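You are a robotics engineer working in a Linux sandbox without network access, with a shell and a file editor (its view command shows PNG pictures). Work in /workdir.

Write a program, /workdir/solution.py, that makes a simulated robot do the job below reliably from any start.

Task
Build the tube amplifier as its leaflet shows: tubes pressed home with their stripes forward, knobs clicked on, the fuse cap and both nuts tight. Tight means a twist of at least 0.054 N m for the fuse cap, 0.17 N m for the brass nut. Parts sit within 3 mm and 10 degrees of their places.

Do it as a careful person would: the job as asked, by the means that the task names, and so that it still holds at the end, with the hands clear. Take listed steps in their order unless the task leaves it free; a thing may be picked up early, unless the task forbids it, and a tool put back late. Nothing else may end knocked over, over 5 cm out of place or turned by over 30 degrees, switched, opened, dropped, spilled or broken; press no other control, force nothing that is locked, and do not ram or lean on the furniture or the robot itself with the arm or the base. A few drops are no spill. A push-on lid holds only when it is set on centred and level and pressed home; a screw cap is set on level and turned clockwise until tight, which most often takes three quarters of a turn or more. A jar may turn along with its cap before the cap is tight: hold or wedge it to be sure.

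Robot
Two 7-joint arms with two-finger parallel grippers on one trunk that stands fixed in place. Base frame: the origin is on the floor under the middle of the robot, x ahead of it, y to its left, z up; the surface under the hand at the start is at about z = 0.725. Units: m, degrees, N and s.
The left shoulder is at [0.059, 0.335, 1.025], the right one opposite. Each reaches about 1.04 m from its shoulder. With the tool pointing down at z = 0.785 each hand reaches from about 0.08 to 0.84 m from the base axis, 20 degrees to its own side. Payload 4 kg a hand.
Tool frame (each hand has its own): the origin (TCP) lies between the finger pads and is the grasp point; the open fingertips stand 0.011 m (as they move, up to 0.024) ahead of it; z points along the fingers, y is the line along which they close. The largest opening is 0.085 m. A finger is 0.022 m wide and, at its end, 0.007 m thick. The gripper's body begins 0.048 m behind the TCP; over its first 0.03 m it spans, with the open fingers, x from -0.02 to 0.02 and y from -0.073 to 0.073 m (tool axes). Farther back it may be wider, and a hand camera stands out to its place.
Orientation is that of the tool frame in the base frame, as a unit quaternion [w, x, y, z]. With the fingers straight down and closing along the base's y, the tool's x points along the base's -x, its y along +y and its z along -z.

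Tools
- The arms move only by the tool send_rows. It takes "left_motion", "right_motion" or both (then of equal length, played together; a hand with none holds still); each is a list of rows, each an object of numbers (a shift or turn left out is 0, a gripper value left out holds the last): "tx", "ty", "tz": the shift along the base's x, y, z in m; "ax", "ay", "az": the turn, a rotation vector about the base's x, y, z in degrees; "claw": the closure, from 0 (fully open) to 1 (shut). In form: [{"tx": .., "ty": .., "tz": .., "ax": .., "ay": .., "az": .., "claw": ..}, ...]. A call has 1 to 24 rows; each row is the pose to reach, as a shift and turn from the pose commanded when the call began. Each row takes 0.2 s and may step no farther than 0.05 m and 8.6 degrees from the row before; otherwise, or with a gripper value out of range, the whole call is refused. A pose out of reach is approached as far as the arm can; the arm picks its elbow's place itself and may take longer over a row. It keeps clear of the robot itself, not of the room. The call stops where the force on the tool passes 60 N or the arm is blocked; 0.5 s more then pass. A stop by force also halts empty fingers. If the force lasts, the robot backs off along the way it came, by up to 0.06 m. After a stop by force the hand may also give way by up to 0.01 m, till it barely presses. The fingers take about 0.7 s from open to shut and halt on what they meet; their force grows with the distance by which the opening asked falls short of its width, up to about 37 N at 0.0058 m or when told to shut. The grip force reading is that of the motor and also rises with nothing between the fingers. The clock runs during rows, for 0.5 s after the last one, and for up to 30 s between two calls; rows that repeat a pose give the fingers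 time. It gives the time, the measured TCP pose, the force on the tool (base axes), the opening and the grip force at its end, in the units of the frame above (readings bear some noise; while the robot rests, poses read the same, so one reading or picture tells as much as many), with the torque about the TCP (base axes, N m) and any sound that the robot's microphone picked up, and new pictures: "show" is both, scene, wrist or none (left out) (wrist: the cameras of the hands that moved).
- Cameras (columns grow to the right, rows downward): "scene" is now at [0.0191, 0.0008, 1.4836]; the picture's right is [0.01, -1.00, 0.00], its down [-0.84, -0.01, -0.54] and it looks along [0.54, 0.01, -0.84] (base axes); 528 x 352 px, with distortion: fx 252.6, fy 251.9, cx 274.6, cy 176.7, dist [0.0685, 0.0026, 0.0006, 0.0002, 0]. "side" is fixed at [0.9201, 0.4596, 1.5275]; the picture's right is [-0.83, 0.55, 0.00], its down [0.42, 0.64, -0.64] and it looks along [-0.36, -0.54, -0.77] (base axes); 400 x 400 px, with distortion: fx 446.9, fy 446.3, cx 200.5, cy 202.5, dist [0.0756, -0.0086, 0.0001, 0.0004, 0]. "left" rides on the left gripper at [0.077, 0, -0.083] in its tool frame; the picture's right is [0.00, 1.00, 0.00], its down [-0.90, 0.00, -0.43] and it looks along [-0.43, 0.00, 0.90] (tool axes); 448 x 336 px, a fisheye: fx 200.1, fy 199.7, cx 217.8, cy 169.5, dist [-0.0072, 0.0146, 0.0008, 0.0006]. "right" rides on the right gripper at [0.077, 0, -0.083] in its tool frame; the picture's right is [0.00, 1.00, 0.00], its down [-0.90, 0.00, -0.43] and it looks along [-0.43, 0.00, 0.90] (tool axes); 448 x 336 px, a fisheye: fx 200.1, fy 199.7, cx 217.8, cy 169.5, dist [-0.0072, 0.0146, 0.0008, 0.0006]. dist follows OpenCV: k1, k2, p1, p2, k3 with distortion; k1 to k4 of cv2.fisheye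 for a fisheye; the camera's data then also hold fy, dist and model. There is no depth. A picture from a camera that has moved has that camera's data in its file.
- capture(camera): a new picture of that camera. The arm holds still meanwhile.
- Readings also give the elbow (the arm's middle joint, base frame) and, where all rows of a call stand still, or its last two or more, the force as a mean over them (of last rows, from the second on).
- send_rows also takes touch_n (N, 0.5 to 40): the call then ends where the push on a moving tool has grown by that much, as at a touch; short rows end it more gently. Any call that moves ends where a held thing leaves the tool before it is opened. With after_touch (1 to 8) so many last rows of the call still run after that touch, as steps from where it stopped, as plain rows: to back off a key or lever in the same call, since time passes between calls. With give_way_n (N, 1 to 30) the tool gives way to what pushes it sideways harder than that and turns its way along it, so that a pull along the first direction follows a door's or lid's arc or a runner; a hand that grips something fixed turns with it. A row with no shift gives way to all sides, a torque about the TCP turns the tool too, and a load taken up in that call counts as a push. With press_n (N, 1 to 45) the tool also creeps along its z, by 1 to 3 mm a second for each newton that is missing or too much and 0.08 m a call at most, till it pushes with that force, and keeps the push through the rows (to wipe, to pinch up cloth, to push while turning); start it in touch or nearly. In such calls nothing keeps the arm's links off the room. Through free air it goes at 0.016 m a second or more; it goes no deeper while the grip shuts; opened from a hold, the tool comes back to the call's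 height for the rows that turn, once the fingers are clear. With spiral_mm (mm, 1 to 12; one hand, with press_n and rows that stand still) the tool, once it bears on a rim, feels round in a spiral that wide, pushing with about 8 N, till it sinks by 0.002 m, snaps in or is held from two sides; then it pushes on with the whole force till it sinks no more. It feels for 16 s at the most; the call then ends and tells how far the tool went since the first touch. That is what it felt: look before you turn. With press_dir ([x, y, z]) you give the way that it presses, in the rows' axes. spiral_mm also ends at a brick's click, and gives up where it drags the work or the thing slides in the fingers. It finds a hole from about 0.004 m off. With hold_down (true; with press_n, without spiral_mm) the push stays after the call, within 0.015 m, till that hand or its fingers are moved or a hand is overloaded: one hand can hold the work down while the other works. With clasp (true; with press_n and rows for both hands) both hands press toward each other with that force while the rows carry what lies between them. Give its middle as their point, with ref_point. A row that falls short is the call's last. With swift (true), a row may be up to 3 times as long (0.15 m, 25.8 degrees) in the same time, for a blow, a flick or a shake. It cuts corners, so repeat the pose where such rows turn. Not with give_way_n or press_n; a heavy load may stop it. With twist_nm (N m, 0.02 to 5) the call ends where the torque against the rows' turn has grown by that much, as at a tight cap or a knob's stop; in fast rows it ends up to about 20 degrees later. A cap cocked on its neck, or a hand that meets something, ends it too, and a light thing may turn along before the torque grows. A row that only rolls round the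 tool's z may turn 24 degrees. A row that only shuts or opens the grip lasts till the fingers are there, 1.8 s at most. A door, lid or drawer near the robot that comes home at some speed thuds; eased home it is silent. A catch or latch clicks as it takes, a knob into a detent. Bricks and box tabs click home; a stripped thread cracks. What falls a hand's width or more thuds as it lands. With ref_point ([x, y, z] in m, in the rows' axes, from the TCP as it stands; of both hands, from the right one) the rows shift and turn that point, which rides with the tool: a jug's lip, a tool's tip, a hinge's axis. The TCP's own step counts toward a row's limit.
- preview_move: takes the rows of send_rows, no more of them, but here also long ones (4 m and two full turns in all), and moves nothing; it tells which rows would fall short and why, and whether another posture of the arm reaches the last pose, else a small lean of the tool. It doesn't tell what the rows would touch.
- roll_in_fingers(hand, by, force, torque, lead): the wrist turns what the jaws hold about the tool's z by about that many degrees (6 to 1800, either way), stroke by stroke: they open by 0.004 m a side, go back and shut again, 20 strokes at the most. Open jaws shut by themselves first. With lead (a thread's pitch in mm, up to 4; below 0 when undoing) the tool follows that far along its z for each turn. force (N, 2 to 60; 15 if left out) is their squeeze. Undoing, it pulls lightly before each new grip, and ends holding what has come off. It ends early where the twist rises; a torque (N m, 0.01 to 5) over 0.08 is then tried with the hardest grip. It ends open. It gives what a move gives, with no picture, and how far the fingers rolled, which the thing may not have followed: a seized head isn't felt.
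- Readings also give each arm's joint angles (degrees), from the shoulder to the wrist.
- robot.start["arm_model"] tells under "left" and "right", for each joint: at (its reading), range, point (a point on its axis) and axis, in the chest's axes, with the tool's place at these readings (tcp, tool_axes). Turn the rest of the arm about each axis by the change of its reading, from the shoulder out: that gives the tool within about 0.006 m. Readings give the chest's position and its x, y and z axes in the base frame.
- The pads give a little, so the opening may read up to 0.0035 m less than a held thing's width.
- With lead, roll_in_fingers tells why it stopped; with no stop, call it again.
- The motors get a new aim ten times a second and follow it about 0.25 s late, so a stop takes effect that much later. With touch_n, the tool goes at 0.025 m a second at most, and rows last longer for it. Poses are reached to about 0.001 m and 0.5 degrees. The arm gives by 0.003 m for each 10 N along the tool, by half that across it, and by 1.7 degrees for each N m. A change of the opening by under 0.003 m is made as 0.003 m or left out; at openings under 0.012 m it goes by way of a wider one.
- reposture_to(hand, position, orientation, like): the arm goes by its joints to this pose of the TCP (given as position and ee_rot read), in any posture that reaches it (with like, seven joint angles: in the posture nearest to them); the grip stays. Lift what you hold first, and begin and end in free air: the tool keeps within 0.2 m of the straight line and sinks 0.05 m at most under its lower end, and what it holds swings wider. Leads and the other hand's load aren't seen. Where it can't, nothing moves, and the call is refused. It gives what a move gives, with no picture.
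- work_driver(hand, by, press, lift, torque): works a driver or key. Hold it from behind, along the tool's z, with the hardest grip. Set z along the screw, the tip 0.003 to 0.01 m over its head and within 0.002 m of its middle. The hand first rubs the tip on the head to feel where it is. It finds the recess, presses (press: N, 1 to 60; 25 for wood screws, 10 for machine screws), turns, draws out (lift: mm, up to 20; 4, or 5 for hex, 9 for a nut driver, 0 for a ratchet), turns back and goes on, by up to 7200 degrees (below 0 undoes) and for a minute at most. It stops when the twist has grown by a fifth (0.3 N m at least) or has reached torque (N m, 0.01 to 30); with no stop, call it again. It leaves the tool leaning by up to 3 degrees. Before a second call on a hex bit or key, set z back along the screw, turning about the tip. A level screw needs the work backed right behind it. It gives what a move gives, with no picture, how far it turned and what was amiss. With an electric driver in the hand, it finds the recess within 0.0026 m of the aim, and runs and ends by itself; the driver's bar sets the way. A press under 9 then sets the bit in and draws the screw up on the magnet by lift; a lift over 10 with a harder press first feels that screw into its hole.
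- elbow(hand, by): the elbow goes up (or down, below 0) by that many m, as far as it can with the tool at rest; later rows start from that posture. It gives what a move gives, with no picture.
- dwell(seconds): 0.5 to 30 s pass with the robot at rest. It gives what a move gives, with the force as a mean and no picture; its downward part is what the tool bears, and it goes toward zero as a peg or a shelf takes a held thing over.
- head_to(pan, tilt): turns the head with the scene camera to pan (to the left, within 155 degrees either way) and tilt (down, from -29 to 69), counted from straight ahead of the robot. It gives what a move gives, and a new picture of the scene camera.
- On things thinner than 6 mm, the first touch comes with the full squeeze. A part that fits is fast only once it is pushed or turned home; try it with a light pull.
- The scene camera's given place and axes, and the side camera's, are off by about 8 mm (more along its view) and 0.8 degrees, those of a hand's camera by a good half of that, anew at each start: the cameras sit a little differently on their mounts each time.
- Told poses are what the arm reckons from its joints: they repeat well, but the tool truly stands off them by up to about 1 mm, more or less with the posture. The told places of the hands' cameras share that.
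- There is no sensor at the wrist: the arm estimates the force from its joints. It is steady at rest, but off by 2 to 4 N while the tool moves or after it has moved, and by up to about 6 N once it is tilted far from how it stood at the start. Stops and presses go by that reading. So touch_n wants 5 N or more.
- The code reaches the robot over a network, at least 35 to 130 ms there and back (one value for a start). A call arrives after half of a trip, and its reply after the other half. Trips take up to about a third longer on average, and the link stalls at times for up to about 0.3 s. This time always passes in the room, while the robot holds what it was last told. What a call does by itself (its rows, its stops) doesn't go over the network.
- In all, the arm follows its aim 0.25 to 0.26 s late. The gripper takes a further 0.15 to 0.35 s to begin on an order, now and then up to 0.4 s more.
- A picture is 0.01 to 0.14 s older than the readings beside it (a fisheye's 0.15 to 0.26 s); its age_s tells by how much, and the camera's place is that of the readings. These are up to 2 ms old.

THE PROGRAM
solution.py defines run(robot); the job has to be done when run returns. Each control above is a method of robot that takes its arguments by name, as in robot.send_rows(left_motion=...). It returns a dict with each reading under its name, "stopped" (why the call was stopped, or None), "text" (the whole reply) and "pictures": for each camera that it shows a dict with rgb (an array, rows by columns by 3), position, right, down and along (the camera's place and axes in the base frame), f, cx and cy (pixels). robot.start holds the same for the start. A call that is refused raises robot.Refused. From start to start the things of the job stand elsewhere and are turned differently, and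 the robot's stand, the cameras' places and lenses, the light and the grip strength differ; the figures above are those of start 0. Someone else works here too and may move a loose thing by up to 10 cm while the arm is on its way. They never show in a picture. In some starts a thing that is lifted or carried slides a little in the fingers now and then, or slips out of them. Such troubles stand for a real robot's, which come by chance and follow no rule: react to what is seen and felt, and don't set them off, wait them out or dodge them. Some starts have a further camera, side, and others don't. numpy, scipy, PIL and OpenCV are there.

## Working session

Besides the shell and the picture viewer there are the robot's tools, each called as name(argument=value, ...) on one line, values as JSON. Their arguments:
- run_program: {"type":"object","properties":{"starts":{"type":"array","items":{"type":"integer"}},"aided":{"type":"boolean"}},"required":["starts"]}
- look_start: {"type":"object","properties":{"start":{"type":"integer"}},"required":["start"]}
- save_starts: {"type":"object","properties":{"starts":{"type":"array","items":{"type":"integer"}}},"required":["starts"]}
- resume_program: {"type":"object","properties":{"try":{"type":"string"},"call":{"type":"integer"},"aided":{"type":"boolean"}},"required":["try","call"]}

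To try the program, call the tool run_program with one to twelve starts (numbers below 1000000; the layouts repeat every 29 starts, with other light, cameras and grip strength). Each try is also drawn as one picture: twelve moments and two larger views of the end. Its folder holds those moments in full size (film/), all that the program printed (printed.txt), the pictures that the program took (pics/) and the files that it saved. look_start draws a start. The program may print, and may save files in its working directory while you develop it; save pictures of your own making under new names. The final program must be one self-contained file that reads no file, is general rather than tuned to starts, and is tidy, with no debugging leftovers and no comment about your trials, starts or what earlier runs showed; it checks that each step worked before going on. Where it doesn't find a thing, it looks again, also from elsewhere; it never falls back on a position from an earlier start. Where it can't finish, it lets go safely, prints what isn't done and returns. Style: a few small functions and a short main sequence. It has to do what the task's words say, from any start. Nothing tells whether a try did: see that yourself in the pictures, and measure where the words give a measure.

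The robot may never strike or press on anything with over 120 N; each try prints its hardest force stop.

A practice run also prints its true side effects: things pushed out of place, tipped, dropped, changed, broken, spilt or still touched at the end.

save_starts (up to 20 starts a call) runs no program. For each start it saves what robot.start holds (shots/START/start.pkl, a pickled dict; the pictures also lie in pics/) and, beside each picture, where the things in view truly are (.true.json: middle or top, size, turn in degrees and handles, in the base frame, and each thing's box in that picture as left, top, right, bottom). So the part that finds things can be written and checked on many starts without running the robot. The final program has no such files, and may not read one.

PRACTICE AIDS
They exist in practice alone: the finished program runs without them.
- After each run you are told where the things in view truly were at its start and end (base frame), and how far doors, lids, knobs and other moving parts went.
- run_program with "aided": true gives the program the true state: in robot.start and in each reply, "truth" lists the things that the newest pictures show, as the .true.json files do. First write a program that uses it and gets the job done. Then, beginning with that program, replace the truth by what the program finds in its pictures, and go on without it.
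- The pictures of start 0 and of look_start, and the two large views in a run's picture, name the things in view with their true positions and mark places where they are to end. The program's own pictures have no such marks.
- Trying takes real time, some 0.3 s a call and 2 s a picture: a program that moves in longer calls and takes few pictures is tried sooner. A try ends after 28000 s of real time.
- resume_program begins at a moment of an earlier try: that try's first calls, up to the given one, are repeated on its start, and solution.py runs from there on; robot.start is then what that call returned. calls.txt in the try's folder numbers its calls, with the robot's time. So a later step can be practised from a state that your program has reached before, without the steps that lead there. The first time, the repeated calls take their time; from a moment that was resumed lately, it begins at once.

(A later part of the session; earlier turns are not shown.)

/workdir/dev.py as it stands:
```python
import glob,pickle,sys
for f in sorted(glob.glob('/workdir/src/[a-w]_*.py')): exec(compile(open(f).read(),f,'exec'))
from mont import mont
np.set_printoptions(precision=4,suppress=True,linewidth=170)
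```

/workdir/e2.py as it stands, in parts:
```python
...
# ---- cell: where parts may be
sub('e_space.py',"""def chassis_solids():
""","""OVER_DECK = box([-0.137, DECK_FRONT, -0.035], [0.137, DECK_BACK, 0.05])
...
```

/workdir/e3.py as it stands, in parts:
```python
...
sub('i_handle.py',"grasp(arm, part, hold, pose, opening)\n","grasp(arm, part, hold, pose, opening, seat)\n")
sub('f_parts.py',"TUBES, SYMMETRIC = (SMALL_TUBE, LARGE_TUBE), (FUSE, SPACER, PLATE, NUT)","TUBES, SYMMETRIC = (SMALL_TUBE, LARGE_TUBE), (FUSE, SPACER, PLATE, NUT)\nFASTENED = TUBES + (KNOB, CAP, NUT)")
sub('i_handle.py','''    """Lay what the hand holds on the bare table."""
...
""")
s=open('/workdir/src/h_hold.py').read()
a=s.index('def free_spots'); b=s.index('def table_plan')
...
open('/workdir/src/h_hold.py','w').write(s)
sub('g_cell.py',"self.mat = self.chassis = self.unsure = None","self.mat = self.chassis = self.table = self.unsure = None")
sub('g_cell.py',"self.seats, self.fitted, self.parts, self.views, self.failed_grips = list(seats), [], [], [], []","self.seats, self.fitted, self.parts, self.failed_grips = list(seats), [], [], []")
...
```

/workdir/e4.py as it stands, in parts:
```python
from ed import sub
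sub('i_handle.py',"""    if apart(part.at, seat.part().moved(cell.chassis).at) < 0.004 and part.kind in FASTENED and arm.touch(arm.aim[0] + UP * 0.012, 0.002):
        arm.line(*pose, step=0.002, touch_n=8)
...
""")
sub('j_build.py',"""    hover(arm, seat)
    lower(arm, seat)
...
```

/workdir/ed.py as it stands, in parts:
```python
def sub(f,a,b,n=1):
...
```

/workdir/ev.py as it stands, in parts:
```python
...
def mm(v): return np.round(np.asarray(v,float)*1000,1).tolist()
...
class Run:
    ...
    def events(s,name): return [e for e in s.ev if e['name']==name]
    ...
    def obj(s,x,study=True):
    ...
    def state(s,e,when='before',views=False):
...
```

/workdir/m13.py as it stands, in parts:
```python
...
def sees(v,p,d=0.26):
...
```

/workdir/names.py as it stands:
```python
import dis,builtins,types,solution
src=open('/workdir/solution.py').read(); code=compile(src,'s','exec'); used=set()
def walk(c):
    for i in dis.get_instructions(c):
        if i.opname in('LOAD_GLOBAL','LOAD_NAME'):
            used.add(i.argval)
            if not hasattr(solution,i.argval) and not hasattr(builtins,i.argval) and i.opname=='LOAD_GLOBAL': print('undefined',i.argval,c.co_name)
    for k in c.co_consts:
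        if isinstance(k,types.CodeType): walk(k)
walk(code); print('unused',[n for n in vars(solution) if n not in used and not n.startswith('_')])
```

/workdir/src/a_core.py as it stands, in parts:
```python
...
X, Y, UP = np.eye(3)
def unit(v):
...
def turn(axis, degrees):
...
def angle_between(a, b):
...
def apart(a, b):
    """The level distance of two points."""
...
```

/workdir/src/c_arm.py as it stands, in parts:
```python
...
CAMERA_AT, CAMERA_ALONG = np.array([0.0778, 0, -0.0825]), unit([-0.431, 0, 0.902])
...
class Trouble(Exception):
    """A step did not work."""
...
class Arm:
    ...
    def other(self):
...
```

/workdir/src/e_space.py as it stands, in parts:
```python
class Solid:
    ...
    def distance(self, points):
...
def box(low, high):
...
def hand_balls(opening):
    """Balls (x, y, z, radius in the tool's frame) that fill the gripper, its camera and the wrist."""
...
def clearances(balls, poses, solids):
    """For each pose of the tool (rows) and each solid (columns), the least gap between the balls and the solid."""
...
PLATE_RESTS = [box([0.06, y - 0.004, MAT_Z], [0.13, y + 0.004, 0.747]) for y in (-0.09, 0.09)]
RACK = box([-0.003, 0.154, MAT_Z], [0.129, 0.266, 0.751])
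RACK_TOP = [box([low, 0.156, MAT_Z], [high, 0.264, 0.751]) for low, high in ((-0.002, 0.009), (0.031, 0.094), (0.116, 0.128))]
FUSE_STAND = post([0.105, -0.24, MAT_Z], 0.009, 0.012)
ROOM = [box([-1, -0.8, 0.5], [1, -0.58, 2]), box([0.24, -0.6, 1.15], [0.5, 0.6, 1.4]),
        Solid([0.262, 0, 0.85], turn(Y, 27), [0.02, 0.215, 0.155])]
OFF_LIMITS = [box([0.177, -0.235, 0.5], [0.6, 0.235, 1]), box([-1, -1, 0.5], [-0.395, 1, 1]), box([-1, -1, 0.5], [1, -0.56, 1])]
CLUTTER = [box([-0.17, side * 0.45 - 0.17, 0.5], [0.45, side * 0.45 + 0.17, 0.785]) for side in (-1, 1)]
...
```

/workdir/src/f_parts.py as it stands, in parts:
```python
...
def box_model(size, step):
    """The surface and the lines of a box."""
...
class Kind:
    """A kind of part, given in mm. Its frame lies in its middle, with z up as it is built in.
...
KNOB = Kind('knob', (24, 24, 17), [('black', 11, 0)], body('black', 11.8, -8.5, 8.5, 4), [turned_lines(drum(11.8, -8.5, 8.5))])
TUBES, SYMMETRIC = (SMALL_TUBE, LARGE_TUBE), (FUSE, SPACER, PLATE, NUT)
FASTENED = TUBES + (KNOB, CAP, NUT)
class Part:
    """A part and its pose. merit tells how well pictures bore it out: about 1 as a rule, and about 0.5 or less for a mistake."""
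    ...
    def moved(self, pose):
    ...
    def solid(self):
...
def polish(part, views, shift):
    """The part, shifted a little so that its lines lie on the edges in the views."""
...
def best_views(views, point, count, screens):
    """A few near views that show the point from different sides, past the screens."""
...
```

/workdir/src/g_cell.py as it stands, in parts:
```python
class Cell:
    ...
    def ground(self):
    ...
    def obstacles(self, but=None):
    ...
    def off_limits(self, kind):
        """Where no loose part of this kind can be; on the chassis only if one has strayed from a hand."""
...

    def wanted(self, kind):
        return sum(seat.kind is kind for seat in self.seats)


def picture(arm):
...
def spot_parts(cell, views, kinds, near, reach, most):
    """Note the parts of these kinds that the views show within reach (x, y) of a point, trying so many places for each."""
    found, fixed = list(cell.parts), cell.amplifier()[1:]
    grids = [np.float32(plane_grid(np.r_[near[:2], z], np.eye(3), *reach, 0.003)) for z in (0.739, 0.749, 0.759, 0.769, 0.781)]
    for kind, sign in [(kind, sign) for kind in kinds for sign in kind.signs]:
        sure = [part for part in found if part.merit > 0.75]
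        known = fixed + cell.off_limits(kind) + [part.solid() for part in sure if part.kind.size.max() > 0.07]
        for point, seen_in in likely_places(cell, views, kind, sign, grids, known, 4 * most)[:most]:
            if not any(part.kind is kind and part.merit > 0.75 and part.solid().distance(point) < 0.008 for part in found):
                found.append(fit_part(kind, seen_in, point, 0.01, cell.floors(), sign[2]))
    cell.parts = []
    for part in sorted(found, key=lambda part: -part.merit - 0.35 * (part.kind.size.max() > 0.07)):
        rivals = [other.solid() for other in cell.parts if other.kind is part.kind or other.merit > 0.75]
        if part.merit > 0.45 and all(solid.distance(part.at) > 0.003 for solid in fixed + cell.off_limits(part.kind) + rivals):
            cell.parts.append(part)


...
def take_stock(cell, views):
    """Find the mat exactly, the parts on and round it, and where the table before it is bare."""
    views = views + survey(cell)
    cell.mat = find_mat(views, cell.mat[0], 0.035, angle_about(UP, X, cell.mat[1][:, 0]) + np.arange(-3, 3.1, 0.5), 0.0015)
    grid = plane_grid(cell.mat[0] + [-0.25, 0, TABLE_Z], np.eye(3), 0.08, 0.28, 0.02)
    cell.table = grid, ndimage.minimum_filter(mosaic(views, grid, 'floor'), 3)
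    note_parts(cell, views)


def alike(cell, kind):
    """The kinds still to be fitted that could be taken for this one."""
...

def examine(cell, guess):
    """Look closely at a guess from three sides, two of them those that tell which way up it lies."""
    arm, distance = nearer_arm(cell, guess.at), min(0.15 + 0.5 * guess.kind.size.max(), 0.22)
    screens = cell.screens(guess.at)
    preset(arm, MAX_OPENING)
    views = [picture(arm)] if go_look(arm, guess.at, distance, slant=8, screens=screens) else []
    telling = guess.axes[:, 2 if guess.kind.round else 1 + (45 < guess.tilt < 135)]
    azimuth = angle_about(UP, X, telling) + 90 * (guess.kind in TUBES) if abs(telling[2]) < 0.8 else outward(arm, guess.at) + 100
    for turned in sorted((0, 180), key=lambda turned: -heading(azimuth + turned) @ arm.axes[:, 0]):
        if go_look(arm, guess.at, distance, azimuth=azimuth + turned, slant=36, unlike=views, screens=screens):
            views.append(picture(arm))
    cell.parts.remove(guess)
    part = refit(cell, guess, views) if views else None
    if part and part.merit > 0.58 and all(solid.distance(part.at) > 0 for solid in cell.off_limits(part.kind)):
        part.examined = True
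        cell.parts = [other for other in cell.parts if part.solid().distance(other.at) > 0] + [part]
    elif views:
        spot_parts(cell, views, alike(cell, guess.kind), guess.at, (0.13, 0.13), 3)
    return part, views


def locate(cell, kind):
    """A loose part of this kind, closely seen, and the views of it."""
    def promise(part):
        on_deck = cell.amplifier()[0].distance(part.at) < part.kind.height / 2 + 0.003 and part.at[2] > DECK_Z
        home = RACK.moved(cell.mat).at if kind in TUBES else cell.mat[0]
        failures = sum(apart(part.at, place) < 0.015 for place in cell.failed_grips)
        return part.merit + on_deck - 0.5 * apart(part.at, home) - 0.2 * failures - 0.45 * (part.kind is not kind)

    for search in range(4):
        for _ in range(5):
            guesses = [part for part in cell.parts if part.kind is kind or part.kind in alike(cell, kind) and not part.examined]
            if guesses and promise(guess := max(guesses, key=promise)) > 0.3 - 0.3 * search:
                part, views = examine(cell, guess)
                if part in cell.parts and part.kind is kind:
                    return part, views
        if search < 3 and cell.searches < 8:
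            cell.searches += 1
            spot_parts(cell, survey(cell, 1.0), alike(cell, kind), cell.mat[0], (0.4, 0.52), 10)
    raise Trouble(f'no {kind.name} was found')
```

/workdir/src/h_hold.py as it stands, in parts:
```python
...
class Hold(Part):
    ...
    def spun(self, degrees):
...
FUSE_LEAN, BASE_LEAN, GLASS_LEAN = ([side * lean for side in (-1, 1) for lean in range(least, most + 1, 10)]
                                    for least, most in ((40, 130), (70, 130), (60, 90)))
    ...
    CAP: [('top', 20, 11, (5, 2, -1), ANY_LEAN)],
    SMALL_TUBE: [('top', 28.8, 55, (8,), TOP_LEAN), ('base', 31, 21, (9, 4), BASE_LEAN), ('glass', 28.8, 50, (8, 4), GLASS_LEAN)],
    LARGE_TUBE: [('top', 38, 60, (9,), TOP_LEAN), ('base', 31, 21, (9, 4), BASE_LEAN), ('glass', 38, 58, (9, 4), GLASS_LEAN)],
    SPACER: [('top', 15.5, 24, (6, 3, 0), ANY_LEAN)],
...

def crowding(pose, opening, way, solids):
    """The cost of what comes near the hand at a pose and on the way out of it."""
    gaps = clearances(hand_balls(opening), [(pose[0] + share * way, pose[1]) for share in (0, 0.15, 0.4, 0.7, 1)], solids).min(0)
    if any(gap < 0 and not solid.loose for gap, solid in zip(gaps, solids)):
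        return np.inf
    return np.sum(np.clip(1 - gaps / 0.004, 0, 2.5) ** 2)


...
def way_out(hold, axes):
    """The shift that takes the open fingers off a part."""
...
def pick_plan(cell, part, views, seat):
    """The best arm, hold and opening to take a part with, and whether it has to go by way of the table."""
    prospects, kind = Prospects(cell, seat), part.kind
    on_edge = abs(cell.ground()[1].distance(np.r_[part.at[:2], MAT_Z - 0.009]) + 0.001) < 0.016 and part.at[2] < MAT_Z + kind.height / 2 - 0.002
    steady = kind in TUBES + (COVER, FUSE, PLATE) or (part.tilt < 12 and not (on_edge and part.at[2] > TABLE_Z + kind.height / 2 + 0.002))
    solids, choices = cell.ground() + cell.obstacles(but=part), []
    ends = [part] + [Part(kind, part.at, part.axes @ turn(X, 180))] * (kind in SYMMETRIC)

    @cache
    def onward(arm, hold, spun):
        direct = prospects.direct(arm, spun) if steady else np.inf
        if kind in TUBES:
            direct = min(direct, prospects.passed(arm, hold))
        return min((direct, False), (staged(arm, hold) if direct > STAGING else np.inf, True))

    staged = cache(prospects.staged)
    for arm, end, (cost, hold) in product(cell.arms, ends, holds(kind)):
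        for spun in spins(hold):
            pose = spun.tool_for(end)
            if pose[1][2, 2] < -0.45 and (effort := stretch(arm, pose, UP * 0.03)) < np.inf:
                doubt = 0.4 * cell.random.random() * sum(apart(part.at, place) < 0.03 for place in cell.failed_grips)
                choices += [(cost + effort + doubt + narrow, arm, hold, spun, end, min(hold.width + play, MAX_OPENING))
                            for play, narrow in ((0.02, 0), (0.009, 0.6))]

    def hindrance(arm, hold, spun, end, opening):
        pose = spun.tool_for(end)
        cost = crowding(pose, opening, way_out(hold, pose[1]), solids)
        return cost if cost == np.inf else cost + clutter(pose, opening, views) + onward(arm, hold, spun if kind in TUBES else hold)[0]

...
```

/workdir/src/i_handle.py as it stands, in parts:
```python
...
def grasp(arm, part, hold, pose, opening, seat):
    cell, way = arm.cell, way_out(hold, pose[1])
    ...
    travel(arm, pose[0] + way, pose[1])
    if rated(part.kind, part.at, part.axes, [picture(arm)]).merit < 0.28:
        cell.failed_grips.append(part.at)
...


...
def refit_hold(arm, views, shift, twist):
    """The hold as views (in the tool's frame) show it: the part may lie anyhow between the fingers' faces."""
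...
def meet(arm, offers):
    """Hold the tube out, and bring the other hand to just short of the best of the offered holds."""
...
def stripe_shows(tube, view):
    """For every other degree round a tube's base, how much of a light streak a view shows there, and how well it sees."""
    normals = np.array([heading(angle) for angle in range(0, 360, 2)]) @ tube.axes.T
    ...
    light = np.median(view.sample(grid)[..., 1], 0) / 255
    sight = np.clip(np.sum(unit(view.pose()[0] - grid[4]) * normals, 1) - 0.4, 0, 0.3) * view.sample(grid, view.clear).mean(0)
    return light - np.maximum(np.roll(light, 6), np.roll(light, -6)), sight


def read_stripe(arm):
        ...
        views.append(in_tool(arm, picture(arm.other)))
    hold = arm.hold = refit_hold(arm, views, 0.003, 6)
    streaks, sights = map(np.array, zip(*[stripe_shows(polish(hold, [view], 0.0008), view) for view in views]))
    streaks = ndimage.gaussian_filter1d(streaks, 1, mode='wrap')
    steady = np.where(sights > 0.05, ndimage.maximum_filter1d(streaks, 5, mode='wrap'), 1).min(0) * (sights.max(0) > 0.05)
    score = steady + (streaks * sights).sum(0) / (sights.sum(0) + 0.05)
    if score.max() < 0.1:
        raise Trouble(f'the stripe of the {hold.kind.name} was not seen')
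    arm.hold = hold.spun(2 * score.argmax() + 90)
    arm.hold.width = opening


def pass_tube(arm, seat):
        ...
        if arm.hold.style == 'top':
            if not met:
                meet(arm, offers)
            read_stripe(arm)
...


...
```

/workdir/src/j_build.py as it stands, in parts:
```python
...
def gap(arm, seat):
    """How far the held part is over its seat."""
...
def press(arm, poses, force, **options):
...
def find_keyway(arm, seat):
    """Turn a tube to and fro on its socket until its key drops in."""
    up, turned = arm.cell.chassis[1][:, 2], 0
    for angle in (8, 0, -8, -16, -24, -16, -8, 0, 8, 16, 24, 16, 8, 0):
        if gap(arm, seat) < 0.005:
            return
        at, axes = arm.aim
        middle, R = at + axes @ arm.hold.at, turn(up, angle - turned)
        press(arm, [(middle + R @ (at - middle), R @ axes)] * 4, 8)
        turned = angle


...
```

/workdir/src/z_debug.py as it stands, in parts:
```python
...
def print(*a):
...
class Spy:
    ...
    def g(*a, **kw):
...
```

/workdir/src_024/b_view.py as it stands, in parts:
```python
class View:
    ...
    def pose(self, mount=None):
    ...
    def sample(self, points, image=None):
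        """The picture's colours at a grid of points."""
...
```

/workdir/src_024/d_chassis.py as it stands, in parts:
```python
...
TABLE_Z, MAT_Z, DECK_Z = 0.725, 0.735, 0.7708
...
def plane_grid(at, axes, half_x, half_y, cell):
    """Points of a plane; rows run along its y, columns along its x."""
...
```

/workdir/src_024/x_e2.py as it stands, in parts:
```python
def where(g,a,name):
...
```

```bash
cd /workdir && nproc && time python t17.py && cat t15.py && cat ev.py && cat src/z_debug.py
```

```text
2
(25, 35) 0.51 132 108 true-frame [61.1, 210.8] materr [0.5, 3.5]
(25, 37) 0.50 134 108 true-frame [61.8, 210.6] materr [-1.0, 4.0]
(25, 42) 0.46 132 108 true-frame [61.4, 210.9] materr [1.5, 3.5]
(25, 43) 0.49 132 108 true-frame [62.9, 210.7] materr [1.5, 2.5]
(25, 48) 0.46 134 108 true-frame [60.7, 209.5] materr [1.0, 4.2]
(25, 50) 0.54 134 108 true-frame [61.8, 211.6] materr [2.0, 4.5]
(25, 52) 0.46 132 108 true-frame [62.6, 210.6] materr [2.5, 3.5]
(25, 56) 0.51 132 108 true-frame [62.1, 211.4] materr [4.5, 3.5]
(25, 57) 0.47 132 108 true-frame [61.7, 212.6] materr [2.5, 4.5]
(25, 70) 0.50 132 108 true-frame [62.8, 210.7] materr [0.5, 5.2]
from ev import *
NM='table mat wall shelf leaflet rest rest rack fstand deck trafo'.split()
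for s,n in ((50,588),(56,253),(57,619),(70,519)):
    r=Run(25,s); e=r.at('refit',n); c=r.state(e); p=r.obj(e['result']); c.parts=[q for q in c.parts if apart(q.at,p.at)>0.01]
    solids=c.ground()+c.obstacles(); print(s,'mat frame',mm(p.moved(inverse(*c.mat)).at),p.axes[:,2].round(2),'mat',mm(c.mat[0]),[ (t['centre']) for t in r.truth(n) if 'mat' in t['name']])
    res=[]
    for style,width,height,_,_ in GRIPS[p.kind][1:]:
      for depth,lean in product((9,4,1),[s*l for s in(-1,1) for l in range(40,141,10)]):
        axes=down(0,lean).T; h=Hold(p.kind,UP*(tip_ahead(width/1000)-depth/1000)+axes@[0,0,p.kind.height/2-height/1000],axes,width/1000,style)
        for k,sp in enumerate(spins(h)):
            pose=sp.tool_for(p)
            if pose[1][2,2]>-0.45: continue
            st=min(stretch(a,pose,UP*.03) for a in c.arms)
            if st==np.inf: continue
            way=way_out(h,pose[1]); g=clearances(hand_balls(h.width+.009),[(pose[0]+sh*way,pose[1]) for sh in(0,.15,.4,.7,1)],solids).min(0)
            g=np.where([q.loose for q in solids],1,g); i=g.argmin()
            res.append((g[i]*1000,style,depth,lean,round(angle_between(pose[1][:,2],-UP)),round(st,1),NM[i] if i<len(NM) else i))
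    for d in (9,4,1):
        print('   ',d,[('%.1f'%x[0],x[1][0])+x[3:] for x in sorted([x for x in res if x[2]==d],key=lambda x:-x[0])[:4]])
import os; os.environ['OMP_NUM_THREADS']='1'
exec(open('/workdir/dev.py').read())
import json,time
from PIL import Image
cv2.setNumThreads(1)
KINDS={k.name:k for k in (COVER,FUSE,CAP,SMALL_TUBE,LARGE_TUBE,SPACER,PLATE,NUT,KNOB)}
NAMES={'cover':'transformer cover','nut':'brass nut','knob':'amplifier knob'}
def mm(v): return np.round(np.asarray(v,float)*1000,1).tolist()
class Stub:
    Refused=Exception
class Run:
    def __init__(s,d,start=None):
        s.dir=d if start is None else '/workdir/runs/%03d_start%d'%(d,start); s.ev=[]; s.name=s.dir.split('/')[-1]
        with open(s.dir+'/events.pkl','rb') as f:
            try:
                while 1: s.ev.append(pickle.load(f))
            except (EOFError,pickle.UnpicklingError): pass
        s.start=s.ev[0]['start']; s.truths={e['n']:e['truth'] for e in s.ev if e['name']=='truth'}; s.cell=None
        s.files=dict(zip([int(l.split()[0]) for l in open(s.dir+'/calls.txt') if l.split()[-1] in('capture','head_to')],sorted(glob.glob(s.dir+'/pics/*.json'),key=lambda f:int(f.split('/')[-1].split('_')[0]))[len(glob.glob(s.dir+'/pics/000*.json')):]))
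    def events(s,name): return [e for e in s.ev if e['name']==name]
    def at(s,name,n): return min(s.events(name),key=lambda e:abs(e['n']-n))
    def pic(s,id):
        b=s.files[id[0]][:-5]; assert b.endswith(id[1]); p=json.load(open(b+'.json')); p['rgb']=np.array(Image.open(b+'.png').convert('RGB')); p.setdefault('model',None); return p
    def obj(s,x,study=True):
        if isinstance(x,tuple) and x and isinstance(x[0],str):
            if x[0]=='Hold': return Hold(KINDS[x[1]],*x[2:])
            if x[0]=='Part': return Part(KINDS[x[1]],*x[2:])
            if x[0]=='Kind': return KINDS[x[1]]
            if x[0]=='Seat': return next(q for q in SEATS if q.name==x[1])
            if x[0]=='Arm': return s.cell.arms[x[1]=='right']
            if x[0]=='Cell': return s.cell
            if x[0]=='View':
                v=View(s.pic(x[1]),x[4]); v.id=x[1]; v.told_at,v.told_axes=x[2],x[3]; v.white,v.balls=x[5],x[6]
                if study and x[5] is not None:
                    w=View(s.pic(x[1]),x[4]); studied(w,x[5],x[6]); v.evidence,v.edges,v.clear=w.evidence,w.edges,w.clear
                return v
        if isinstance(x,list): return [s.obj(e,study) for e in x]
        if isinstance(x,dict): return {k:s.obj(v,study) for k,v in x.items()}
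        return x
    def state(s,e,when='before',views=False):
        r=Stub(); r.start=s.start; S=e[when]; c=s.cell=Cell(r,SEATS); c.reply=S['reply']
        c.mat,c.chassis,c.parts,c.seats,c.failed_grips=(s.obj(S[k]) for k in('mat','chassis','parts','seats','failed_grips'))
        c.fitted=[x for q in SEATS if q not in c.seats for x in q.solids()]
        for a,d in zip(c.arms,S['arms']): a.aim,a.hold,a.mount,a.white=tuple(d['aim']),s.obj(d['hold']),d['mount'],d['white']
        if c.mat:
            g=plane_grid(c.mat[0]+[-0.25,0,TABLE_Z],np.eye(3),0.08,0.28,0.02); c.table=S.get('table') or (g,np.ones(g.shape[:2]))
        c.strayed={KINDS[k] for k in S.get('strayed',())}
        if views: c.views=s.obj(s.events('spot_parts')[0]['args'][1])
        return c
    def truth(s,n): return s.truths[max(k for k in s.truths if k<=n)]
    def true_of(s,p,n):
        c=[t for t in s.truth(n) if t['name']==NAMES.get(p.kind.name,p.kind.name)]
        return min(c,key=lambda t:np.linalg.norm(t['centre']-p.at)) if c else None
def crop(view,parts,point=None,half=40,scale=4,cols=((0,255,0),(255,0,255),(0,255,255)),raw=False):
    point=parts[0].at if point is None else point
    c=np.round(view.project(np.asarray(point,float))).astype(int); im=np.pad(view.rgb,((400,400),(400,400),(0,0))); c=np.clip(c,-300,700)
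    im=im[c[1]-half+400:c[1]+half+400,c[0]-half+400:c[0]+half+400]
    im=np.ascontiguousarray(np.clip(cv2.resize(im,None,fx=scale,fy=scale,interpolation=cv2.INTER_CUBIC),0,255).astype(np.uint8))
    for p,col in zip([] if raw else parts,cols*5):
        L=p.kind.lines; eye=(view.pose()[0]-p.at)@p.axes*1000
        a,b=(((eye-L[:,:3])*n).sum(1)>0 for n in(L[:,6:9],L[:,9:12])); ok=(a!=b)|(a&(L[:,12]>0))
        for u in (view.project(p.at+L[ok,:3].astype(float)/1000@p.axes.T)-c+half+0.5)*scale-0.5: cv2.circle(im,(int(u[0]*8),int(u[1]*8)),8,col,-1,cv2.LINE_AA,3)
    return im


import time, pickle, traceback, builtins
np.set_printoptions(precision=4, suppress=True, linewidth=220)
NAMES = {'cover': 'transformer cover', 'nut': 'brass nut', 'knob': 'amplifier knob'}
CAP_T = 4300
import resource
class G: cell = None; depth = 0; log = None; ev = None; n = 0; t = 0; truth = []; T0 = time.time(); known = {}
def log(*a):
    if G.log: builtins.print('[%d %.0fs]' % (G.n, G.t) + ' ' * G.depth, *a, file=G.log, flush=True)
def print(*a):
    log('PRINT', *a)
    if ':' not in str(a[0]) or 'Not done' in str(a[0]): builtins.print(*a)
def mm(v): return np.round(np.asarray(v) * 1000, 1).tolist()
def plain(x):
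    if isinstance(x, Hold): return ('Hold', x.kind.name, x.at.copy(), x.axes.copy(), x.width, x.style)
    if isinstance(x, Part): return ('Part', x.kind.name, x.at.copy(), x.axes.copy(), x.merit)
    if isinstance(x, Kind): return ('Kind', x.name)
    if isinstance(x, Seat): return ('Seat', x.name)
    if isinstance(x, Arm): return ('Arm', x.name)
    if isinstance(x, Cell): return ('Cell',)
    if isinstance(x, View): return ('View', x.id, x.told_at, x.told_axes, x.mount.copy(), getattr(x, 'white', None), getattr(x, 'balls', None))
    if isinstance(x, (list, tuple)): return [plain(e) for e in x]
    if isinstance(x, dict): return {k: plain(v) for k, v in x.items()}
    if isinstance(x, np.ndarray): return x.copy()
    return x if isinstance(x, (int, float, str, bool, type(None), np.generic)) else repr(x)
def snapshot():
    c = G.cell
    return plain(dict(mat=c.mat, chassis=c.chassis, parts=c.parts, seats=c.seats, failed_grips=c.failed_grips, table=c.table, strayed=[k.name for k in c.strayed],
                      arms=[dict(aim=a.aim, hold=a.hold, mount=a.mount, white=a.white) for a in c.arms],
                      reply={k: v for k, v in c.reply.items() if k not in ('pictures', 'text', 'truth', 'arm_model')}))
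def event(name, **kw):
    if G.ev: pickle.dump(dict(name=name, n=G.n, t=G.t, **kw), G.ev); G.ev.flush()
class Spy:
    def __init__(s, r): s.r = r; s.start = r.start; s.Refused = r.Refused
    def __getattr__(s, k):
        def f(**kw):
            if G.t > CAP_T: raise SystemError('time cap')
            out = getattr(s.r, k)(**kw); G.n += 1; G.t = out.get('t', G.t)
            for cam, p in (out.get('pictures') or {}).items(): p['id'] = (G.n, cam)
            if out.get('truth') and out.get('pictures'):
                G.truth = [t for t in out['truth'] if 'centre' in t]; event('truth', truth=G.truth)
                for t in G.truth:
                    if t['name'] in ('amplifier chassis', 'green work mat'): G.known[t['name']] = t
            if k != 'capture': event('call', kind=k, kw=kw, out={a: b for a, b in out.items() if a not in ('pictures', 'truth')})
            opts = {a: b for a, b in kw.items() if not a.endswith('motion') and a != 'press_dir'}
            if k == 'send_rows' and (opts or out['stopped'] or out.get('heard')):
                h = 'left' if 'left_motion' in kw else 'right'; c = G.cell; a = c.arms[h == 'right']; c.reply = out
                where = mm(a.at)
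                if a.hold and c.chassis:
                    p = a.hold.moved((a.at, a.axes)).moved(inverse(*c.chassis)); where = ('foot', mm(p.at - p.axes[:, 2] * p.kind.height / 2))
                log('   .', h[0], opts, where, 'F', out[h + '_contact_force'], 'T', out[h + '_torque'], 'w', out[h + '_width'], (out['stopped'] or '').replace('stopped in ', '')[:90], out.get('heard') or '')
            return out
        return f
_init = View.__init__
def _view_init(s, picture, mount): _init(s, picture, mount); s.id = picture.get('id')
View.__init__ = _view_init
_studied = studied
def studied(view, white, balls): view.white, view.balls = white, balls; return _studied(view, white, balls)
_cell_init = Cell.__init__
def _ci(s, robot, seats): G.cell = s; _cell_init(s, robot, seats)
Cell.__init__ = _ci
def versus(p, truth=None):
    c = [t for t in truth or G.truth if t['name'] == NAMES.get(p.kind.name, p.kind.name)]
    if not c: return 'truth -'
    t = min(c, key=lambda t: np.linalg.norm(t['centre'] - p.at))
    return 'err %s tilt %.0f/%s yaw %.0f/%s' % (mm(p.at - t['centre']), p.tilt, t['tilt'], angle_about(UP, X, p.axes[:, 0]), t['yaw'])
def show(x):
    if isinstance(x, Hold): return '<hold %s %s lean %.0f at %s>' % (x.kind.name, x.style, x.lean, mm(x.at))
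    if isinstance(x, Part): return '<%s %s tilt %.0f m %.2f>' % (x.kind.name, mm(x.at), x.tilt, x.merit)
    if isinstance(x, (Kind, Seat, Arm)): return x.name
    if isinstance(x, Cell): return ''
    if isinstance(x, View): return 'v%s' % (x.id and x.id[0])
    if isinstance(x, np.ndarray): return str(x.round(3).tolist()) if x.ndim == 1 else 'z%s' % x[:, 2].round(2).tolist()
    if isinstance(x, (list, tuple)): return '(' + ' '.join(show(e) for e in x[:8]) + ')'
    return '%.3f' % x if isinstance(x, float) else str(x)[:20]
def held(a): return a.hold and show(a.hold) + ' ' + versus(a.hold.moved((a.at, a.axes)))
def chassis_error():
    c, t = G.cell.chassis, G.known.get('amplifier chassis')
    return t and 'chassis err %s yaw %.1f/%s tilt %.1f/%s' % (mm(c[0] + c[1] @ [0, 0.005, 0.0073] - t['centre']), angle_about(UP, X, c[1][:, 0]), t['yaw'], angle_between(c[1][:, 2], UP), t['tilt'])
def seat_error(seat):
    p = seat.part().moved(G.cell.chassis); return versus(p)
AFTER = dict(overview=lambda r, *a: chassis_error(), calibrate=lambda r, *a: (chassis_error(), [a.mount for a in G.cell.arms], [a.white for a in G.cell.arms]),
             track_chassis=lambda r, c, v: (chassis_error(), [held(a) for a in c.arms if a.hold]), refit=lambda r, *a: versus(r),
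             take_stock=lambda r, *a: (mm(G.cell.mat[0]), angle_about(UP, X, G.cell.mat[1][:, 0]), G.known.get('green work mat'), [show(p) for p in G.cell.parts]),
             check_hold=lambda r, a, *b: held(a), read_stripe=lambda r, a: held(a), refit_hold=lambda r, a, *b: versus(r.moved((a.at, a.axes))),
             feel_top=lambda r, a, seat: ('%.1f mm' % (r * 1000), seat_error(seat)), insert=lambda r, a, seat: seat_error(seat))
def traced(name, keep):
    f = globals()[name]
    def g(*a, **kw):
        before = snapshot() if keep else None; args = plain(a) if keep else None; n0 = G.n; t0 = time.process_time(); mark = len(G.log.buffer_marks) if 0 else 0
        log('>', name, ' '.join(show(x) for x in a)); G.depth += 1
        try: r = f(*a, **kw)
        except BaseException as e:
            G.depth -= 1; log('!', name, repr(e))
            if keep: event(name, n0=n0, args=args, kw=plain(kw), before=before, error=repr(e))
            raise
        G.depth -= 1
        log('<', name, '' if r is None else show(r), 'cpu %.1f' % (time.process_time() - t0), AFTER[name](r, *a) if name in AFTER else '')
        if keep: event(name, n0=n0, args=args, kw=plain(kw), before=before, after=snapshot(), result=plain(r))
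        return r
    globals()[name] = g
for _n in '''overview calibrate place_chassis touch_deck take_stock spot_parts examine refit pick_plan grasp put_down refit_hold meeting_plan hand_over read_stripe
 find_chassis_again hover track_chassis check_hold lower find_keyway press_home press_on_top feel_top insert screw tighten recover fit survey'''.split():
    if _n in globals(): traced(_n, True)
_run = run
def run(robot):
    G.log, G.ev = open('log.txt', 'w'), open('events.pkl', 'wb')
    event('start', start={k: v for k, v in robot.start.items() if k != 'pictures'})
    try:
        _run(Spy(robot))
    except Exception:
        log(traceback.format_exc()); builtins.print(traceback.format_exc()[-300:])
    builtins.print('t %.0f calls %d real %.0f cpu %.0f rss %d' % (G.t, G.n, time.time() - G.T0, time.process_time(), resource.getrusage(resource.RUSAGE_SELF).ru_maxrss // 1024))
real	1m10.733s
user	2m11.417s
sys	0m2.821s
```

```bash
cd /workdir && cat t19.py; python t20.py | cut -c1-600; grep -c "> find_keyway" runs/02[0-4]_start*/log.txt | grep -v ":0"; cat e_feas.py; ls runs/025_start70 runs/025_start70/film
```

```text
from ev import *
from multiprocessing import Pool
def job(d):
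    r=Run('/workdir/'+d); calls={x['n']:x for x in r.events('call')}; out=[]
    for e in r.events('refit_hold'):
        if len(e['args'][1])<5 or 'error' in e: continue
        c=r.state(e); arm,views=r.obj(e['args'])[:2]; h=r.obj(e['result']); errs=[]
        # true stripe angle in the frame of h
        for v in views:
            k=v.id[0]; c.reply=calls[max(j for j in calls if j<=k)]['out']; p=h.moved((arm.at,arm.axes)); t=r.true_of(p,k)
            if not t or np.linalg.norm(p.at-t['centre'])>0.02: errs.append(None); continue
            A=np.arange(0,360,.5); Y_=np.array([angle_about(UP,X,p.axes@heading(a)) for a in A]); errs.append(A[np.abs(wrap(Y_-t['yaw'])).argmin()]-90)
        E=[x for x in errs if x is not None]
        if len(E)<3: continue
        true=np.degrees(np.angle(np.mean(np.exp(1j*np.radians(E)))))%360
        S,W=map(np.array,zip(*[stripe_shows(polish(h,[v],0.0008),v) for v in views]))
        eyes=np.array([unit(v.pose()[0]-(h.at+h.axes[:,2]*(0.022-h.kind.height/2)))@h.axes for v in views])
        out.append((d[5:],e['n'],h.kind.name,true,S,W,eyes))
    return out
if __name__=='__main__':
    with Pool(2) as P: R=sum(P.map(job,[d for d in sorted(glob.glob('runs/02[345]_start*')) if os.path.exists(d+'/events.pkl')]),[])
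    pickle.dump(R,open('stripes.pkl','wb')); print(len(R))
old 91 rms 1.56 mean 0.00 ratio p90 0.02 ['31/328s ax-0.71 e1 0.60/0.47', '31/460l ax-0.68 e2 0.70/0.50', '36/342s ax-0.67 e-1 0.68/0.58', '45/515s ax-0.68 e-1 0.96/0.59', '48/438s ax-0.94 e11 0.00/0.00', '52/305s ax0.38 e1 0.04/-0.00', '57/307s ax-0.71 e-116 0.79/0.74']
new 91 rms 1.44 mean -0.00 ratio p90 0.02 ['36/342s ax-0.67 e-7 0.35/0.00', '48/438s ax-0.94 e11 0.00/0.00']
new0 91 rms 1.55 mean -0.07 ratio p90 0.03 ['48/438s ax-0.94 e11 0.00/0.00', '48/538l ax0.27 e-5 0.23/0.02']
new.5 91 rms 1.40 mean -0.07 ratio p90 0.02 ['48/438s ax-0.94 e11 0.00/0.00']
new2 91 rms 1.44 mean -0.00 ratio p90 0.03 ['31/328s ax-0.71 e1 0.27/0.21', '31/460l ax-0.68 e2 0.27/0.23', '36/342s ax-0.67 e-7 0.35/0.25', '48/438s ax-0.94 e11 0.00/0.00', '57/307s ax-0.71 e-116 0.36/0.33']
[-0.94 -0.71 -0.71 -0.68 -0.68 -0.67 -0.65 -0.01  0.    0.02  0.18  0.19
  0.19  0.22  0.24  0.25  0.27  0.3   0.32  0.34  0.34  0.34  0.35  0.35
  0.35  0.35  0.36  0.36  0.37  0.37  0.37  0.37  0.37  0.37  0.37  0.37
  0.38  0.38  0.38  0.39  0.39  0.39  0.39  0.39  0.39  0.39  0.39  0.39
  0.4   0.4   0.4   0.4   0.4   0.4   0.4   0.41  0.41  0.41  0.41  0.41
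  0.41  0.41  0.41  0.42  0.42  0.42  0.42  0.42  0.43  0.43  0.43  0.43
  0.44  0.45  0.45  0.46  0.46  0.47  0.47  0.49  0.49  0.49  0.49  0.49
  0.49  0.49  0.51  0.52  0.52  0.54  0.55  0.55  0.55  0.55  0.57  0.58
  0.58  0.6   0.61  0.63  0.64  0.7 ]
from ev import *
from truth import things
import sys
from multiprocessing import Pool
def job(s):
    r=Stub(); r.start=pickle.load(open('shots/%d/start.pkl'%s,'rb')); c=Cell(r,SEATS)
    T={t['name']:t for t in things(s)}; ch=T['amplifier chassis']; m=dict(centre=np.array(T['guard plate']['centre'])-[.095,0,0],yaw=-90)
    c.mat=(np.r_[m['centre'][:2],0],turn(UP,m['yaw']+90)); R=turn(UP,ch['yaw']); c.chassis=(np.r_[(np.array(ch['centre'])-R@[0,.005,0])[:2],DECK_Z],R)
    out=[]
    for seat in SEATS:
        upright=[h for _,h in holds(seat.kind) if abs(h.lean)<36]
        least=[cheapest([(abs(h.lean)/40,e) for h in upright for e in (spins(h) if seat.kind in TUBES else [h])],lambda h: seat_plan(a,h,seat)[0])[0] for a in c.arms]
        t=seat.name[:1]+seat.kind.name[:2]+' %.1f/%.1f'%tuple(least) if min(least)>1 else ''
        if seat.kind not in TUBES+(KNOB,):
            opening=0.009*(seat.kind in (SPACER,NUT)); place=seat.foot+UP*(seat.kind.height+tip_ahead(opening))+X*0.099*(seat.kind is PLATE)
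            try: upright_plan(c,place+UP*.005,opening,0)
            except Trouble: t+=' NOFEEL '+seat.name
        if seat.kind in THREADS:
            hold=holds(seat.kind)[0][1]
            try: upright_plan(c,seat.foot+UP*(tip_ahead(hold.width)+0.002+0.004*(seat.kind is CAP)),hold.width+.009,90)
            except Trouble: t+=' NOSCREW '+seat.name
        out+=[t] if t else []
        c.fitted+=seat.solids()
    return '%d %s yaw %.0f: %s'%(s,mm(c.chassis[0][:2]),ch['yaw'],'; '.join(out))
if __name__=='__main__':
    free_spots=lambda c,n:None
    with Pool(2) as P:
        for s in P.imap(job,range(29)): print(s,flush=True)
runs/025_start70:
calls.txt
events.pkl
film
film.png
log.txt
pics
printed.txt
solution.py

runs/025_start70/film:
00_0s.png
01_49s.png
02_106s.png
03_226s.png
04_352s.png
05_538s.png
06_784s.png
07_973s.png
08_1199s.png
09_1556s.png
10_1933s.png
11_2390s.png
```

```bash
cd /workdir && cp -r src src_025 && cat > edit1.py <<'EOF'
from ed import sub
# rack and leaflet
sub('e_space.py',"RACK = box([-0.003, 0.154, MAT_Z], [0.129, 0.266, 0.751])","RACK = box([-0.004, 0.157, MAT_Z], [0.128, 0.265, 0.751])")
sub('e_space.py',"RACK_TOP = [box([low, 0.156, MAT_Z], [high, 0.264, 0.751]) for low, high in ((-0.002, 0.009), (0.031, 0.094), (0.116, 0.128))]",
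 "RACK_TOP = [box([low, 0.158, MAT_Z], [high, 0.264, 0.751]) for low, high in ((-0.003, 0.009), (0.031, 0.094), (0.116, 0.127))]")
sub('e_space.py',"[0.02, 0.215, 0.155])]","[0.02, 0.212, 0.155])]")
sub('e_space.py',"OFF_LIMITS = [box([0.177, -0.235, 0.5], [0.6, 0.235, 1]), box([-1, -1, 0.5], [-0.395, 1, 1]), box([-1, -1, 0.5], [1, -0.56, 1])]",
 "OFF_LIMITS = [box([0.177, -0.235, 0.5], [0.6, 0.235, 1]), box([0.11, -1, 0.5], [1, -0.36, 1]),\n              box([-1, -1, 0.5], [-0.395, 1, 1]), box([-1, -1, 0.5], [1, -0.56, 1])]")
sub('f_parts.py',"TUBES, SYMMETRIC =","TUBE_RACK = Kind('rack', RACK.half * 2000, [], [(box_model(RACK.half * 2000, 7)[0], 'mat', -1)], [box_model(RACK.half * 2000, 7)[1]])\nTUBES, SYMMETRIC =")
sub('g_cell.py',"""    grid = plane_grid(cell.mat[0] + [-0.25, 0, TABLE_Z]""","""    guess = RACK.moved(cell.mat)
    rack = polish(Part(TUBE_RACK, guess.at, guess.axes), best_views(views, guess.at, 4, []), np.array([0.004, 0.004, 0]))
    cell.mat = cell.mat[0] + rack.at - guess.at, cell.mat[1]
    grid = plane_grid(cell.mat[0] + [-0.25, 0, TABLE_Z]""")
sub('g_cell.py','"""Find the mat exactly, the parts on','"""Find the mat exactly by its edges and its rack, the parts on')
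# grips
sub('h_hold.py',"('base', 31, 21, (9, 4), BASE_LEAN), ('glass', 28.8, 50, (8, 4), GLASS_LEAN)","('base', 31, 21, (9, 4, 2), BASE_LEAN), ('glass', 28.8, 50, (8, 4, 2), GLASS_LEAN)")
sub('h_hold.py',"('base', 31, 21, (9, 4), BASE_LEAN), ('glass', 38, 58, (9, 4), GLASS_LEAN)","('base', 31, 21, (9, 4, 2), BASE_LEAN), ('glass', 38, 58, (9, 4, 2), GLASS_LEAN)")
sub('h_hold.py','''def crowding(pose, opening, way, solids):
    """The cost of what comes near the hand at a pose and on the way out of it."""''','''def crowding(pose, opening, way, solids, least=0.0):
    """The cost of what comes near the hand at a pose and on the way out of it; what is fixed must leave the least gap."""''')
sub('h_hold.py',"if any(gap < 0 and not solid.loose","if any(gap < least and not solid.loose")
sub('h_hold.py',"    solids, choices = cell.ground() + cell.obstacles(but=part), []\n    ends","    solids, choices, failures = cell.ground() + cell.obstacles(but=part), [], cell.failures(part)\n    ends")
sub('h_hold.py',"doubt = 0.4 * cell.random.random() * sum(apart(part.at, place) < 0.03 for place in cell.failed_grips)","doubt = 0.4 * cell.random.random() * failures")
sub('h_hold.py',"cost = crowding(pose, opening, way_out(hold, pose[1]), solids)\n","cost = crowding(pose, opening, way_out(hold, pose[1]), solids, -0.002 * min(failures, 2))\n")
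sub('g_cell.py',"    def wanted(self, kind):","    def failures(self, part):\n        return sum(apart(part.at, place) < 0.02 for place in self.failed_grips)\n\n    def wanted(self, kind):")
sub('g_cell.py',"""        failures = sum(apart(part.at, place) < 0.015 for place in cell.failed_grips)
        return part.merit + on_deck - 0.5 * apart(part.at, home) - 0.2 * failures - 0.45""","""        return part.merit + on_deck - 0.5 * apart(part.at, home) - 0.2 * cell.failures(part) - 0.45""")
# stripe
sub('i_handle.py','''    """For every other degree round a tube's base, how much of a light streak a view shows there, and how well it sees."""''',
 '''    """For every other degree round a tube's base, how much of a light streak a view shows there and how well it sees;
    and which of these places faces the camera."""''')
sub('i_handle.py',"""    sight = np.clip(np.sum(unit(view.pose()[0] - grid[4]) * normals, 1) - 0.4, 0, 0.3) * view.sample(grid, view.clear).mean(0)
    return light - np.maximum(np.roll(light, 6), np.roll(light, -6)), sight
""","""    facing = np.sum(unit(view.pose()[0] - grid[4]) * normals, 1)
    sight = np.clip(facing - 0.4, 0, 0.3) * view.sample(grid, view.clear).mean(0)
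    return np.maximum(light - np.maximum(np.roll(light, 6), np.roll(light, -6)), 0), sight, facing.argmax()


def stripe_angle(tube, views):
    \"\"\"Where round a tube its stripe is. The stripe turns with the tube, while a shine stays with the camera.\"\"\"
    streaks, sights, fronts = map(np.array, zip(*[stripe_shows(polish(tube, [view], 0.0008), view) for view in views]))
    streaks = ndimage.gaussian_filter1d(streaks, 1, mode='wrap')
    shine = np.median([np.roll(streak, -i) for streak, i in zip(ndimage.maximum_filter1d(streaks, 9, mode='wrap'), fronts)], 0)
    streaks = np.maximum(streaks - [np.roll(shine, i) for i in fronts], 0)
    twice = np.sort(ndimage.maximum_filter1d(streaks, 5, mode='wrap') * (sights > 0.02), 0)[-2]
    score = (streaks * sights).sum(0) / (sights.sum(0) + 0.05) + 0.5 * twice
    if score.max() < 0.08:
        raise Trouble(f'the stripe of the {tube.kind.name} was not seen')
    return 2 * score.argmax()
""")
sub('i_handle.py',"""    hold = arm.hold = refit_hold(arm, views, 0.003, 6)
    streaks, sights = map(np.array, zip(*[stripe_shows(polish(hold, [view], 0.0008), view) for view in views]))
    streaks = ndimage.gaussian_filter1d(streaks, 1, mode='wrap')
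    steady = np.where(sights > 0.05, ndimage.maximum_filter1d(streaks, 5, mode='wrap'), 1).min(0) * (sights.max(0) > 0.05)
    score = steady + (streaks * sights).sum(0) / (sights.sum(0) + 0.05)
    if score.max() < 0.1:
        raise Trouble(f'the stripe of the {hold.kind.name} was not seen')
    arm.hold = hold.spun(2 * score.argmax() + 90)
""","""    arm.hold = refit_hold(arm, views, 0.003, 6)
    arm.hold = arm.hold.spun(stripe_angle(arm.hold, views) + 90)
""")
sub('i_handle.py',"""            if not met:
                meet(arm, offers)""","""            tube = arm.hold.moved(arm.aim)
            if not met or angle_between(arm.other.at + arm.other.axes @ CAMERA_AT - tube.at, tube.axes[:, 2]) > 115:
                meet(arm, offers)""")
sub('i_handle.py',"[picture(arm)]).merit < 0.28:","[picture(arm)]).merit < 0.28 * min(part.merit, 1):")
# keyway
sub('j_build.py','''    """Turn a tube to and fro on its socket until its key drops in."""
    up, turned = arm.cell.chassis[1][:, 2], 0
    for angle in (8, 0, -8, -16, -24, -16, -8, 0, 8, 16, 24, 16, 8, 0):
        if gap(arm, seat) < 0.005:
            return
        at, axes = arm.aim
        middle, R = at + axes @ arm.hold.at, turn(up, angle - turned)
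        press(arm, [(middle + R @ (at - middle), R @ axes)] * 4, 8)
        turned = angle
''','''    """Turn a tube to and fro on its socket until its key drops in, and then on towards the middle of the keyway."""
    def swivel(degrees):
        at, axes = arm.aim
        middle, R = at + axes @ arm.hold.at, turn(arm.cell.chassis[1][:, 2], degrees)
        press(arm, [(middle + R @ (at - middle), R @ axes)] * 4, 8)

    for step in [0] + [6] * 4 + [-6] * 8 + [6] * 4:
        swivel(step)
        if gap(arm, seat) < 0.005:
            return swivel(step)
''')
# weak finds
sub('g_cell.py',"        if part.merit > 0.45 and all(","        if (part.merit > 0.45 or part.examined) and all(")
sub('g_cell.py','''def examine(cell, guess):
    """Look closely at a guess from three sides, two of them those that tell which way up it lies."""''','''def examine(cell, guess):
    """Look closely at a guess from three sides, two of them those that tell which way up it lies; look round it if it is poor."""''')
sub('g_cell.py',"""    if part and part.merit > 0.58 and all(solid.distance(part.at) > 0 for solid in cell.off_limits(part.kind)):
        part.examined = True
        cell.parts = [other for other in cell.parts if part.solid().distance(other.at) > 0] + [part]
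    elif views:
        spot_parts""","""    if part and part.merit > 0.3 and all(solid.distance(part.at) > 0 for solid in cell.off_limits(part.kind)):
        part.examined = True
        cell.parts = [other for other in cell.parts if part.solid().distance(other.at) > 0 or other.merit > 0.58 > part.merit] + [part]
    if part and (part.merit < 0.58 or not part.examined):
        spot_parts""")
sub('g_cell.py','''    """A loose part of this kind, closely seen, and the views of it."""''','''    """A loose part of this kind, closely seen, and the views of it. The longer the search, the poorer a find may be."""''')
sub('g_cell.py',"""    for search in range(4):
        for _ in range(5):
            guesses = [part for part in cell.parts if part.kind is kind or part.kind in alike(cell, kind) and not part.examined]
            if guesses and promise(guess := max(guesses, key=promise)) > 0.3 - 0.3 * search:
                part, views = examine(cell, guess)
                if part in cell.parts and part.kind is kind:
                    return part, views""","""    def will_do(part):
        return part in cell.parts and part.kind is kind and part.merit > least

    for search, least in enumerate((0.58, 0.4, 0.35, 0.3)):
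        for _ in range(5):
            guesses = [part for part in cell.parts if will_do(part) or part.kind in alike(cell, kind) and not part.examined]
            if guesses and promise(guess := max(guesses, key=promise)) > 0.3 - 0.3 * search:
                part, views = examine(cell, guess)
                if will_do(part):
                    return part, views""")
EOF
python edit1.py && ./build.sh debug && python names.py; cat dev.py; cat build.sh
```

```text
built 2139
unused []
import glob,pickle,sys
for f in sorted(glob.glob('/workdir/src/[a-w]_*.py')): exec(compile(open(f).read(),f,'exec'))
from mont import mont
np.set_printoptions(precision=4,suppress=True,linewidth=170)
#!/bin/bash
# build.sh [debug]
cd /workdir
if [ "$1" = final ]; then cat src/[a-w]_*.py > solution.py; else cat src/[a-w]_*.py src/z_debug.py $2 > solution.py; fi
python -c "import solution" && echo built $(wc -l < solution.py)
```

View /workdir/runs/025_start70/film/11_2390s.png

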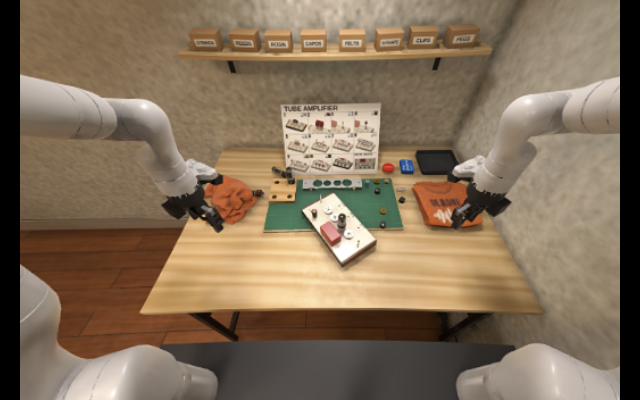

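```bash
cd /workdir && cat > t21.py <<'EOF'
from ev import *
from multiprocessing import Pool
def job(a):
    s,n=a; r=Run(25,s); out=[]
    c0=r.state(r.events('spot_parts')[0],views=True); g=RACK.moved(c0.mat)
    rack=polish(Part(TUBE_RACK,g.at,g.axes),best_views(c0.views,g.at,4,[]),np.array([.004,.004,0])); mat=(c0.mat[0]+rack.at-g.at,c0.mat[1])
    for e in [e for e in r.events('pick_plan') if 'error' in e][:1]:
        for f in (0,1,2):
            c=r.state(e); c.mat=mat; _,part,views,seat=r.obj(e['args']); c.parts=[q for q in c.parts if apart(q.at,part.at)>0.005]+[part]; c.failed_grips=[part.at]*f
            t0=time.time()
            try:
                arm,h,pose,op,st=pick_plan(c,part,views,seat); sol=c.ground()+c.obstacles(but=part); way=way_out(h,pose[1])
                gp=clearances(hand_balls(op),[(pose[0]+sh*way,pose[1]) for sh in(0,.15,.4,.7,1)],sol).min(0)
                out.append('%d/%d f%d %s %s lean %.0f at %s op %.0f tilt %.0f staged %s gap %.1f (%d) %.1fs'%(s,e['n'],f,arm.name,h.style,h.lean,mm(h.at),op*1000,angle_between(pose[1][:,2],-UP),st,gp.min()*1000,gp.argmin(),time.time()-t0))
            except Trouble as t: out.append('%d f%d %s'%(s,f,t))
    return '\n'.join(out)
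if __name__=='__main__':
    with Pool(2) as P:
        for s in P.imap(job,((50,588),(56,253),(57,619),(70,519))): print(s,flush=True)
EOF
python t21.py
```

```text
50/588 f0 left base lean 100 at [17.2, 0.0, 24.6] op 40 tilt 17 staged False gap 0.4 (7) 5.1s
50/588 f1 left base lean 100 at [17.2, 0.0, 22.6] op 40 tilt 17 staged False gap -0.2 (7) 6.5s
50/588 f2 left base lean 100 at [17.2, 0.0, 22.6] op 40 tilt 17 staged False gap -0.2 (7) 6.3s
56/253 f0 left base lean 90 at [17.5, 0.0, 21.6] op 51 tilt 30 staged False gap 1.0 (0) 3.9s
56/253 f1 left base lean 90 at [17.5, 0.0, 21.6] op 51 tilt 30 staged False gap 1.0 (0) 5.2s
56/253 f2 left base lean 80 at [17.2, 0.0, 18.5] op 51 tilt 32 staged False gap -0.2 (0) 6.9s
57/619 f0 left base lean 120 at [24.2, 0.0, 33.6] op 51 tilt 24 staged False gap 3.1 (7) 2.3s
57/619 f1 left base lean 120 at [24.2, 0.0, 33.6] op 51 tilt 24 staged False gap 3.1 (7) 2.5s
57/619 f2 left base lean 120 at [24.2, 0.0, 33.6] op 51 tilt 24 staged False gap 3.1 (7) 1.9s
```

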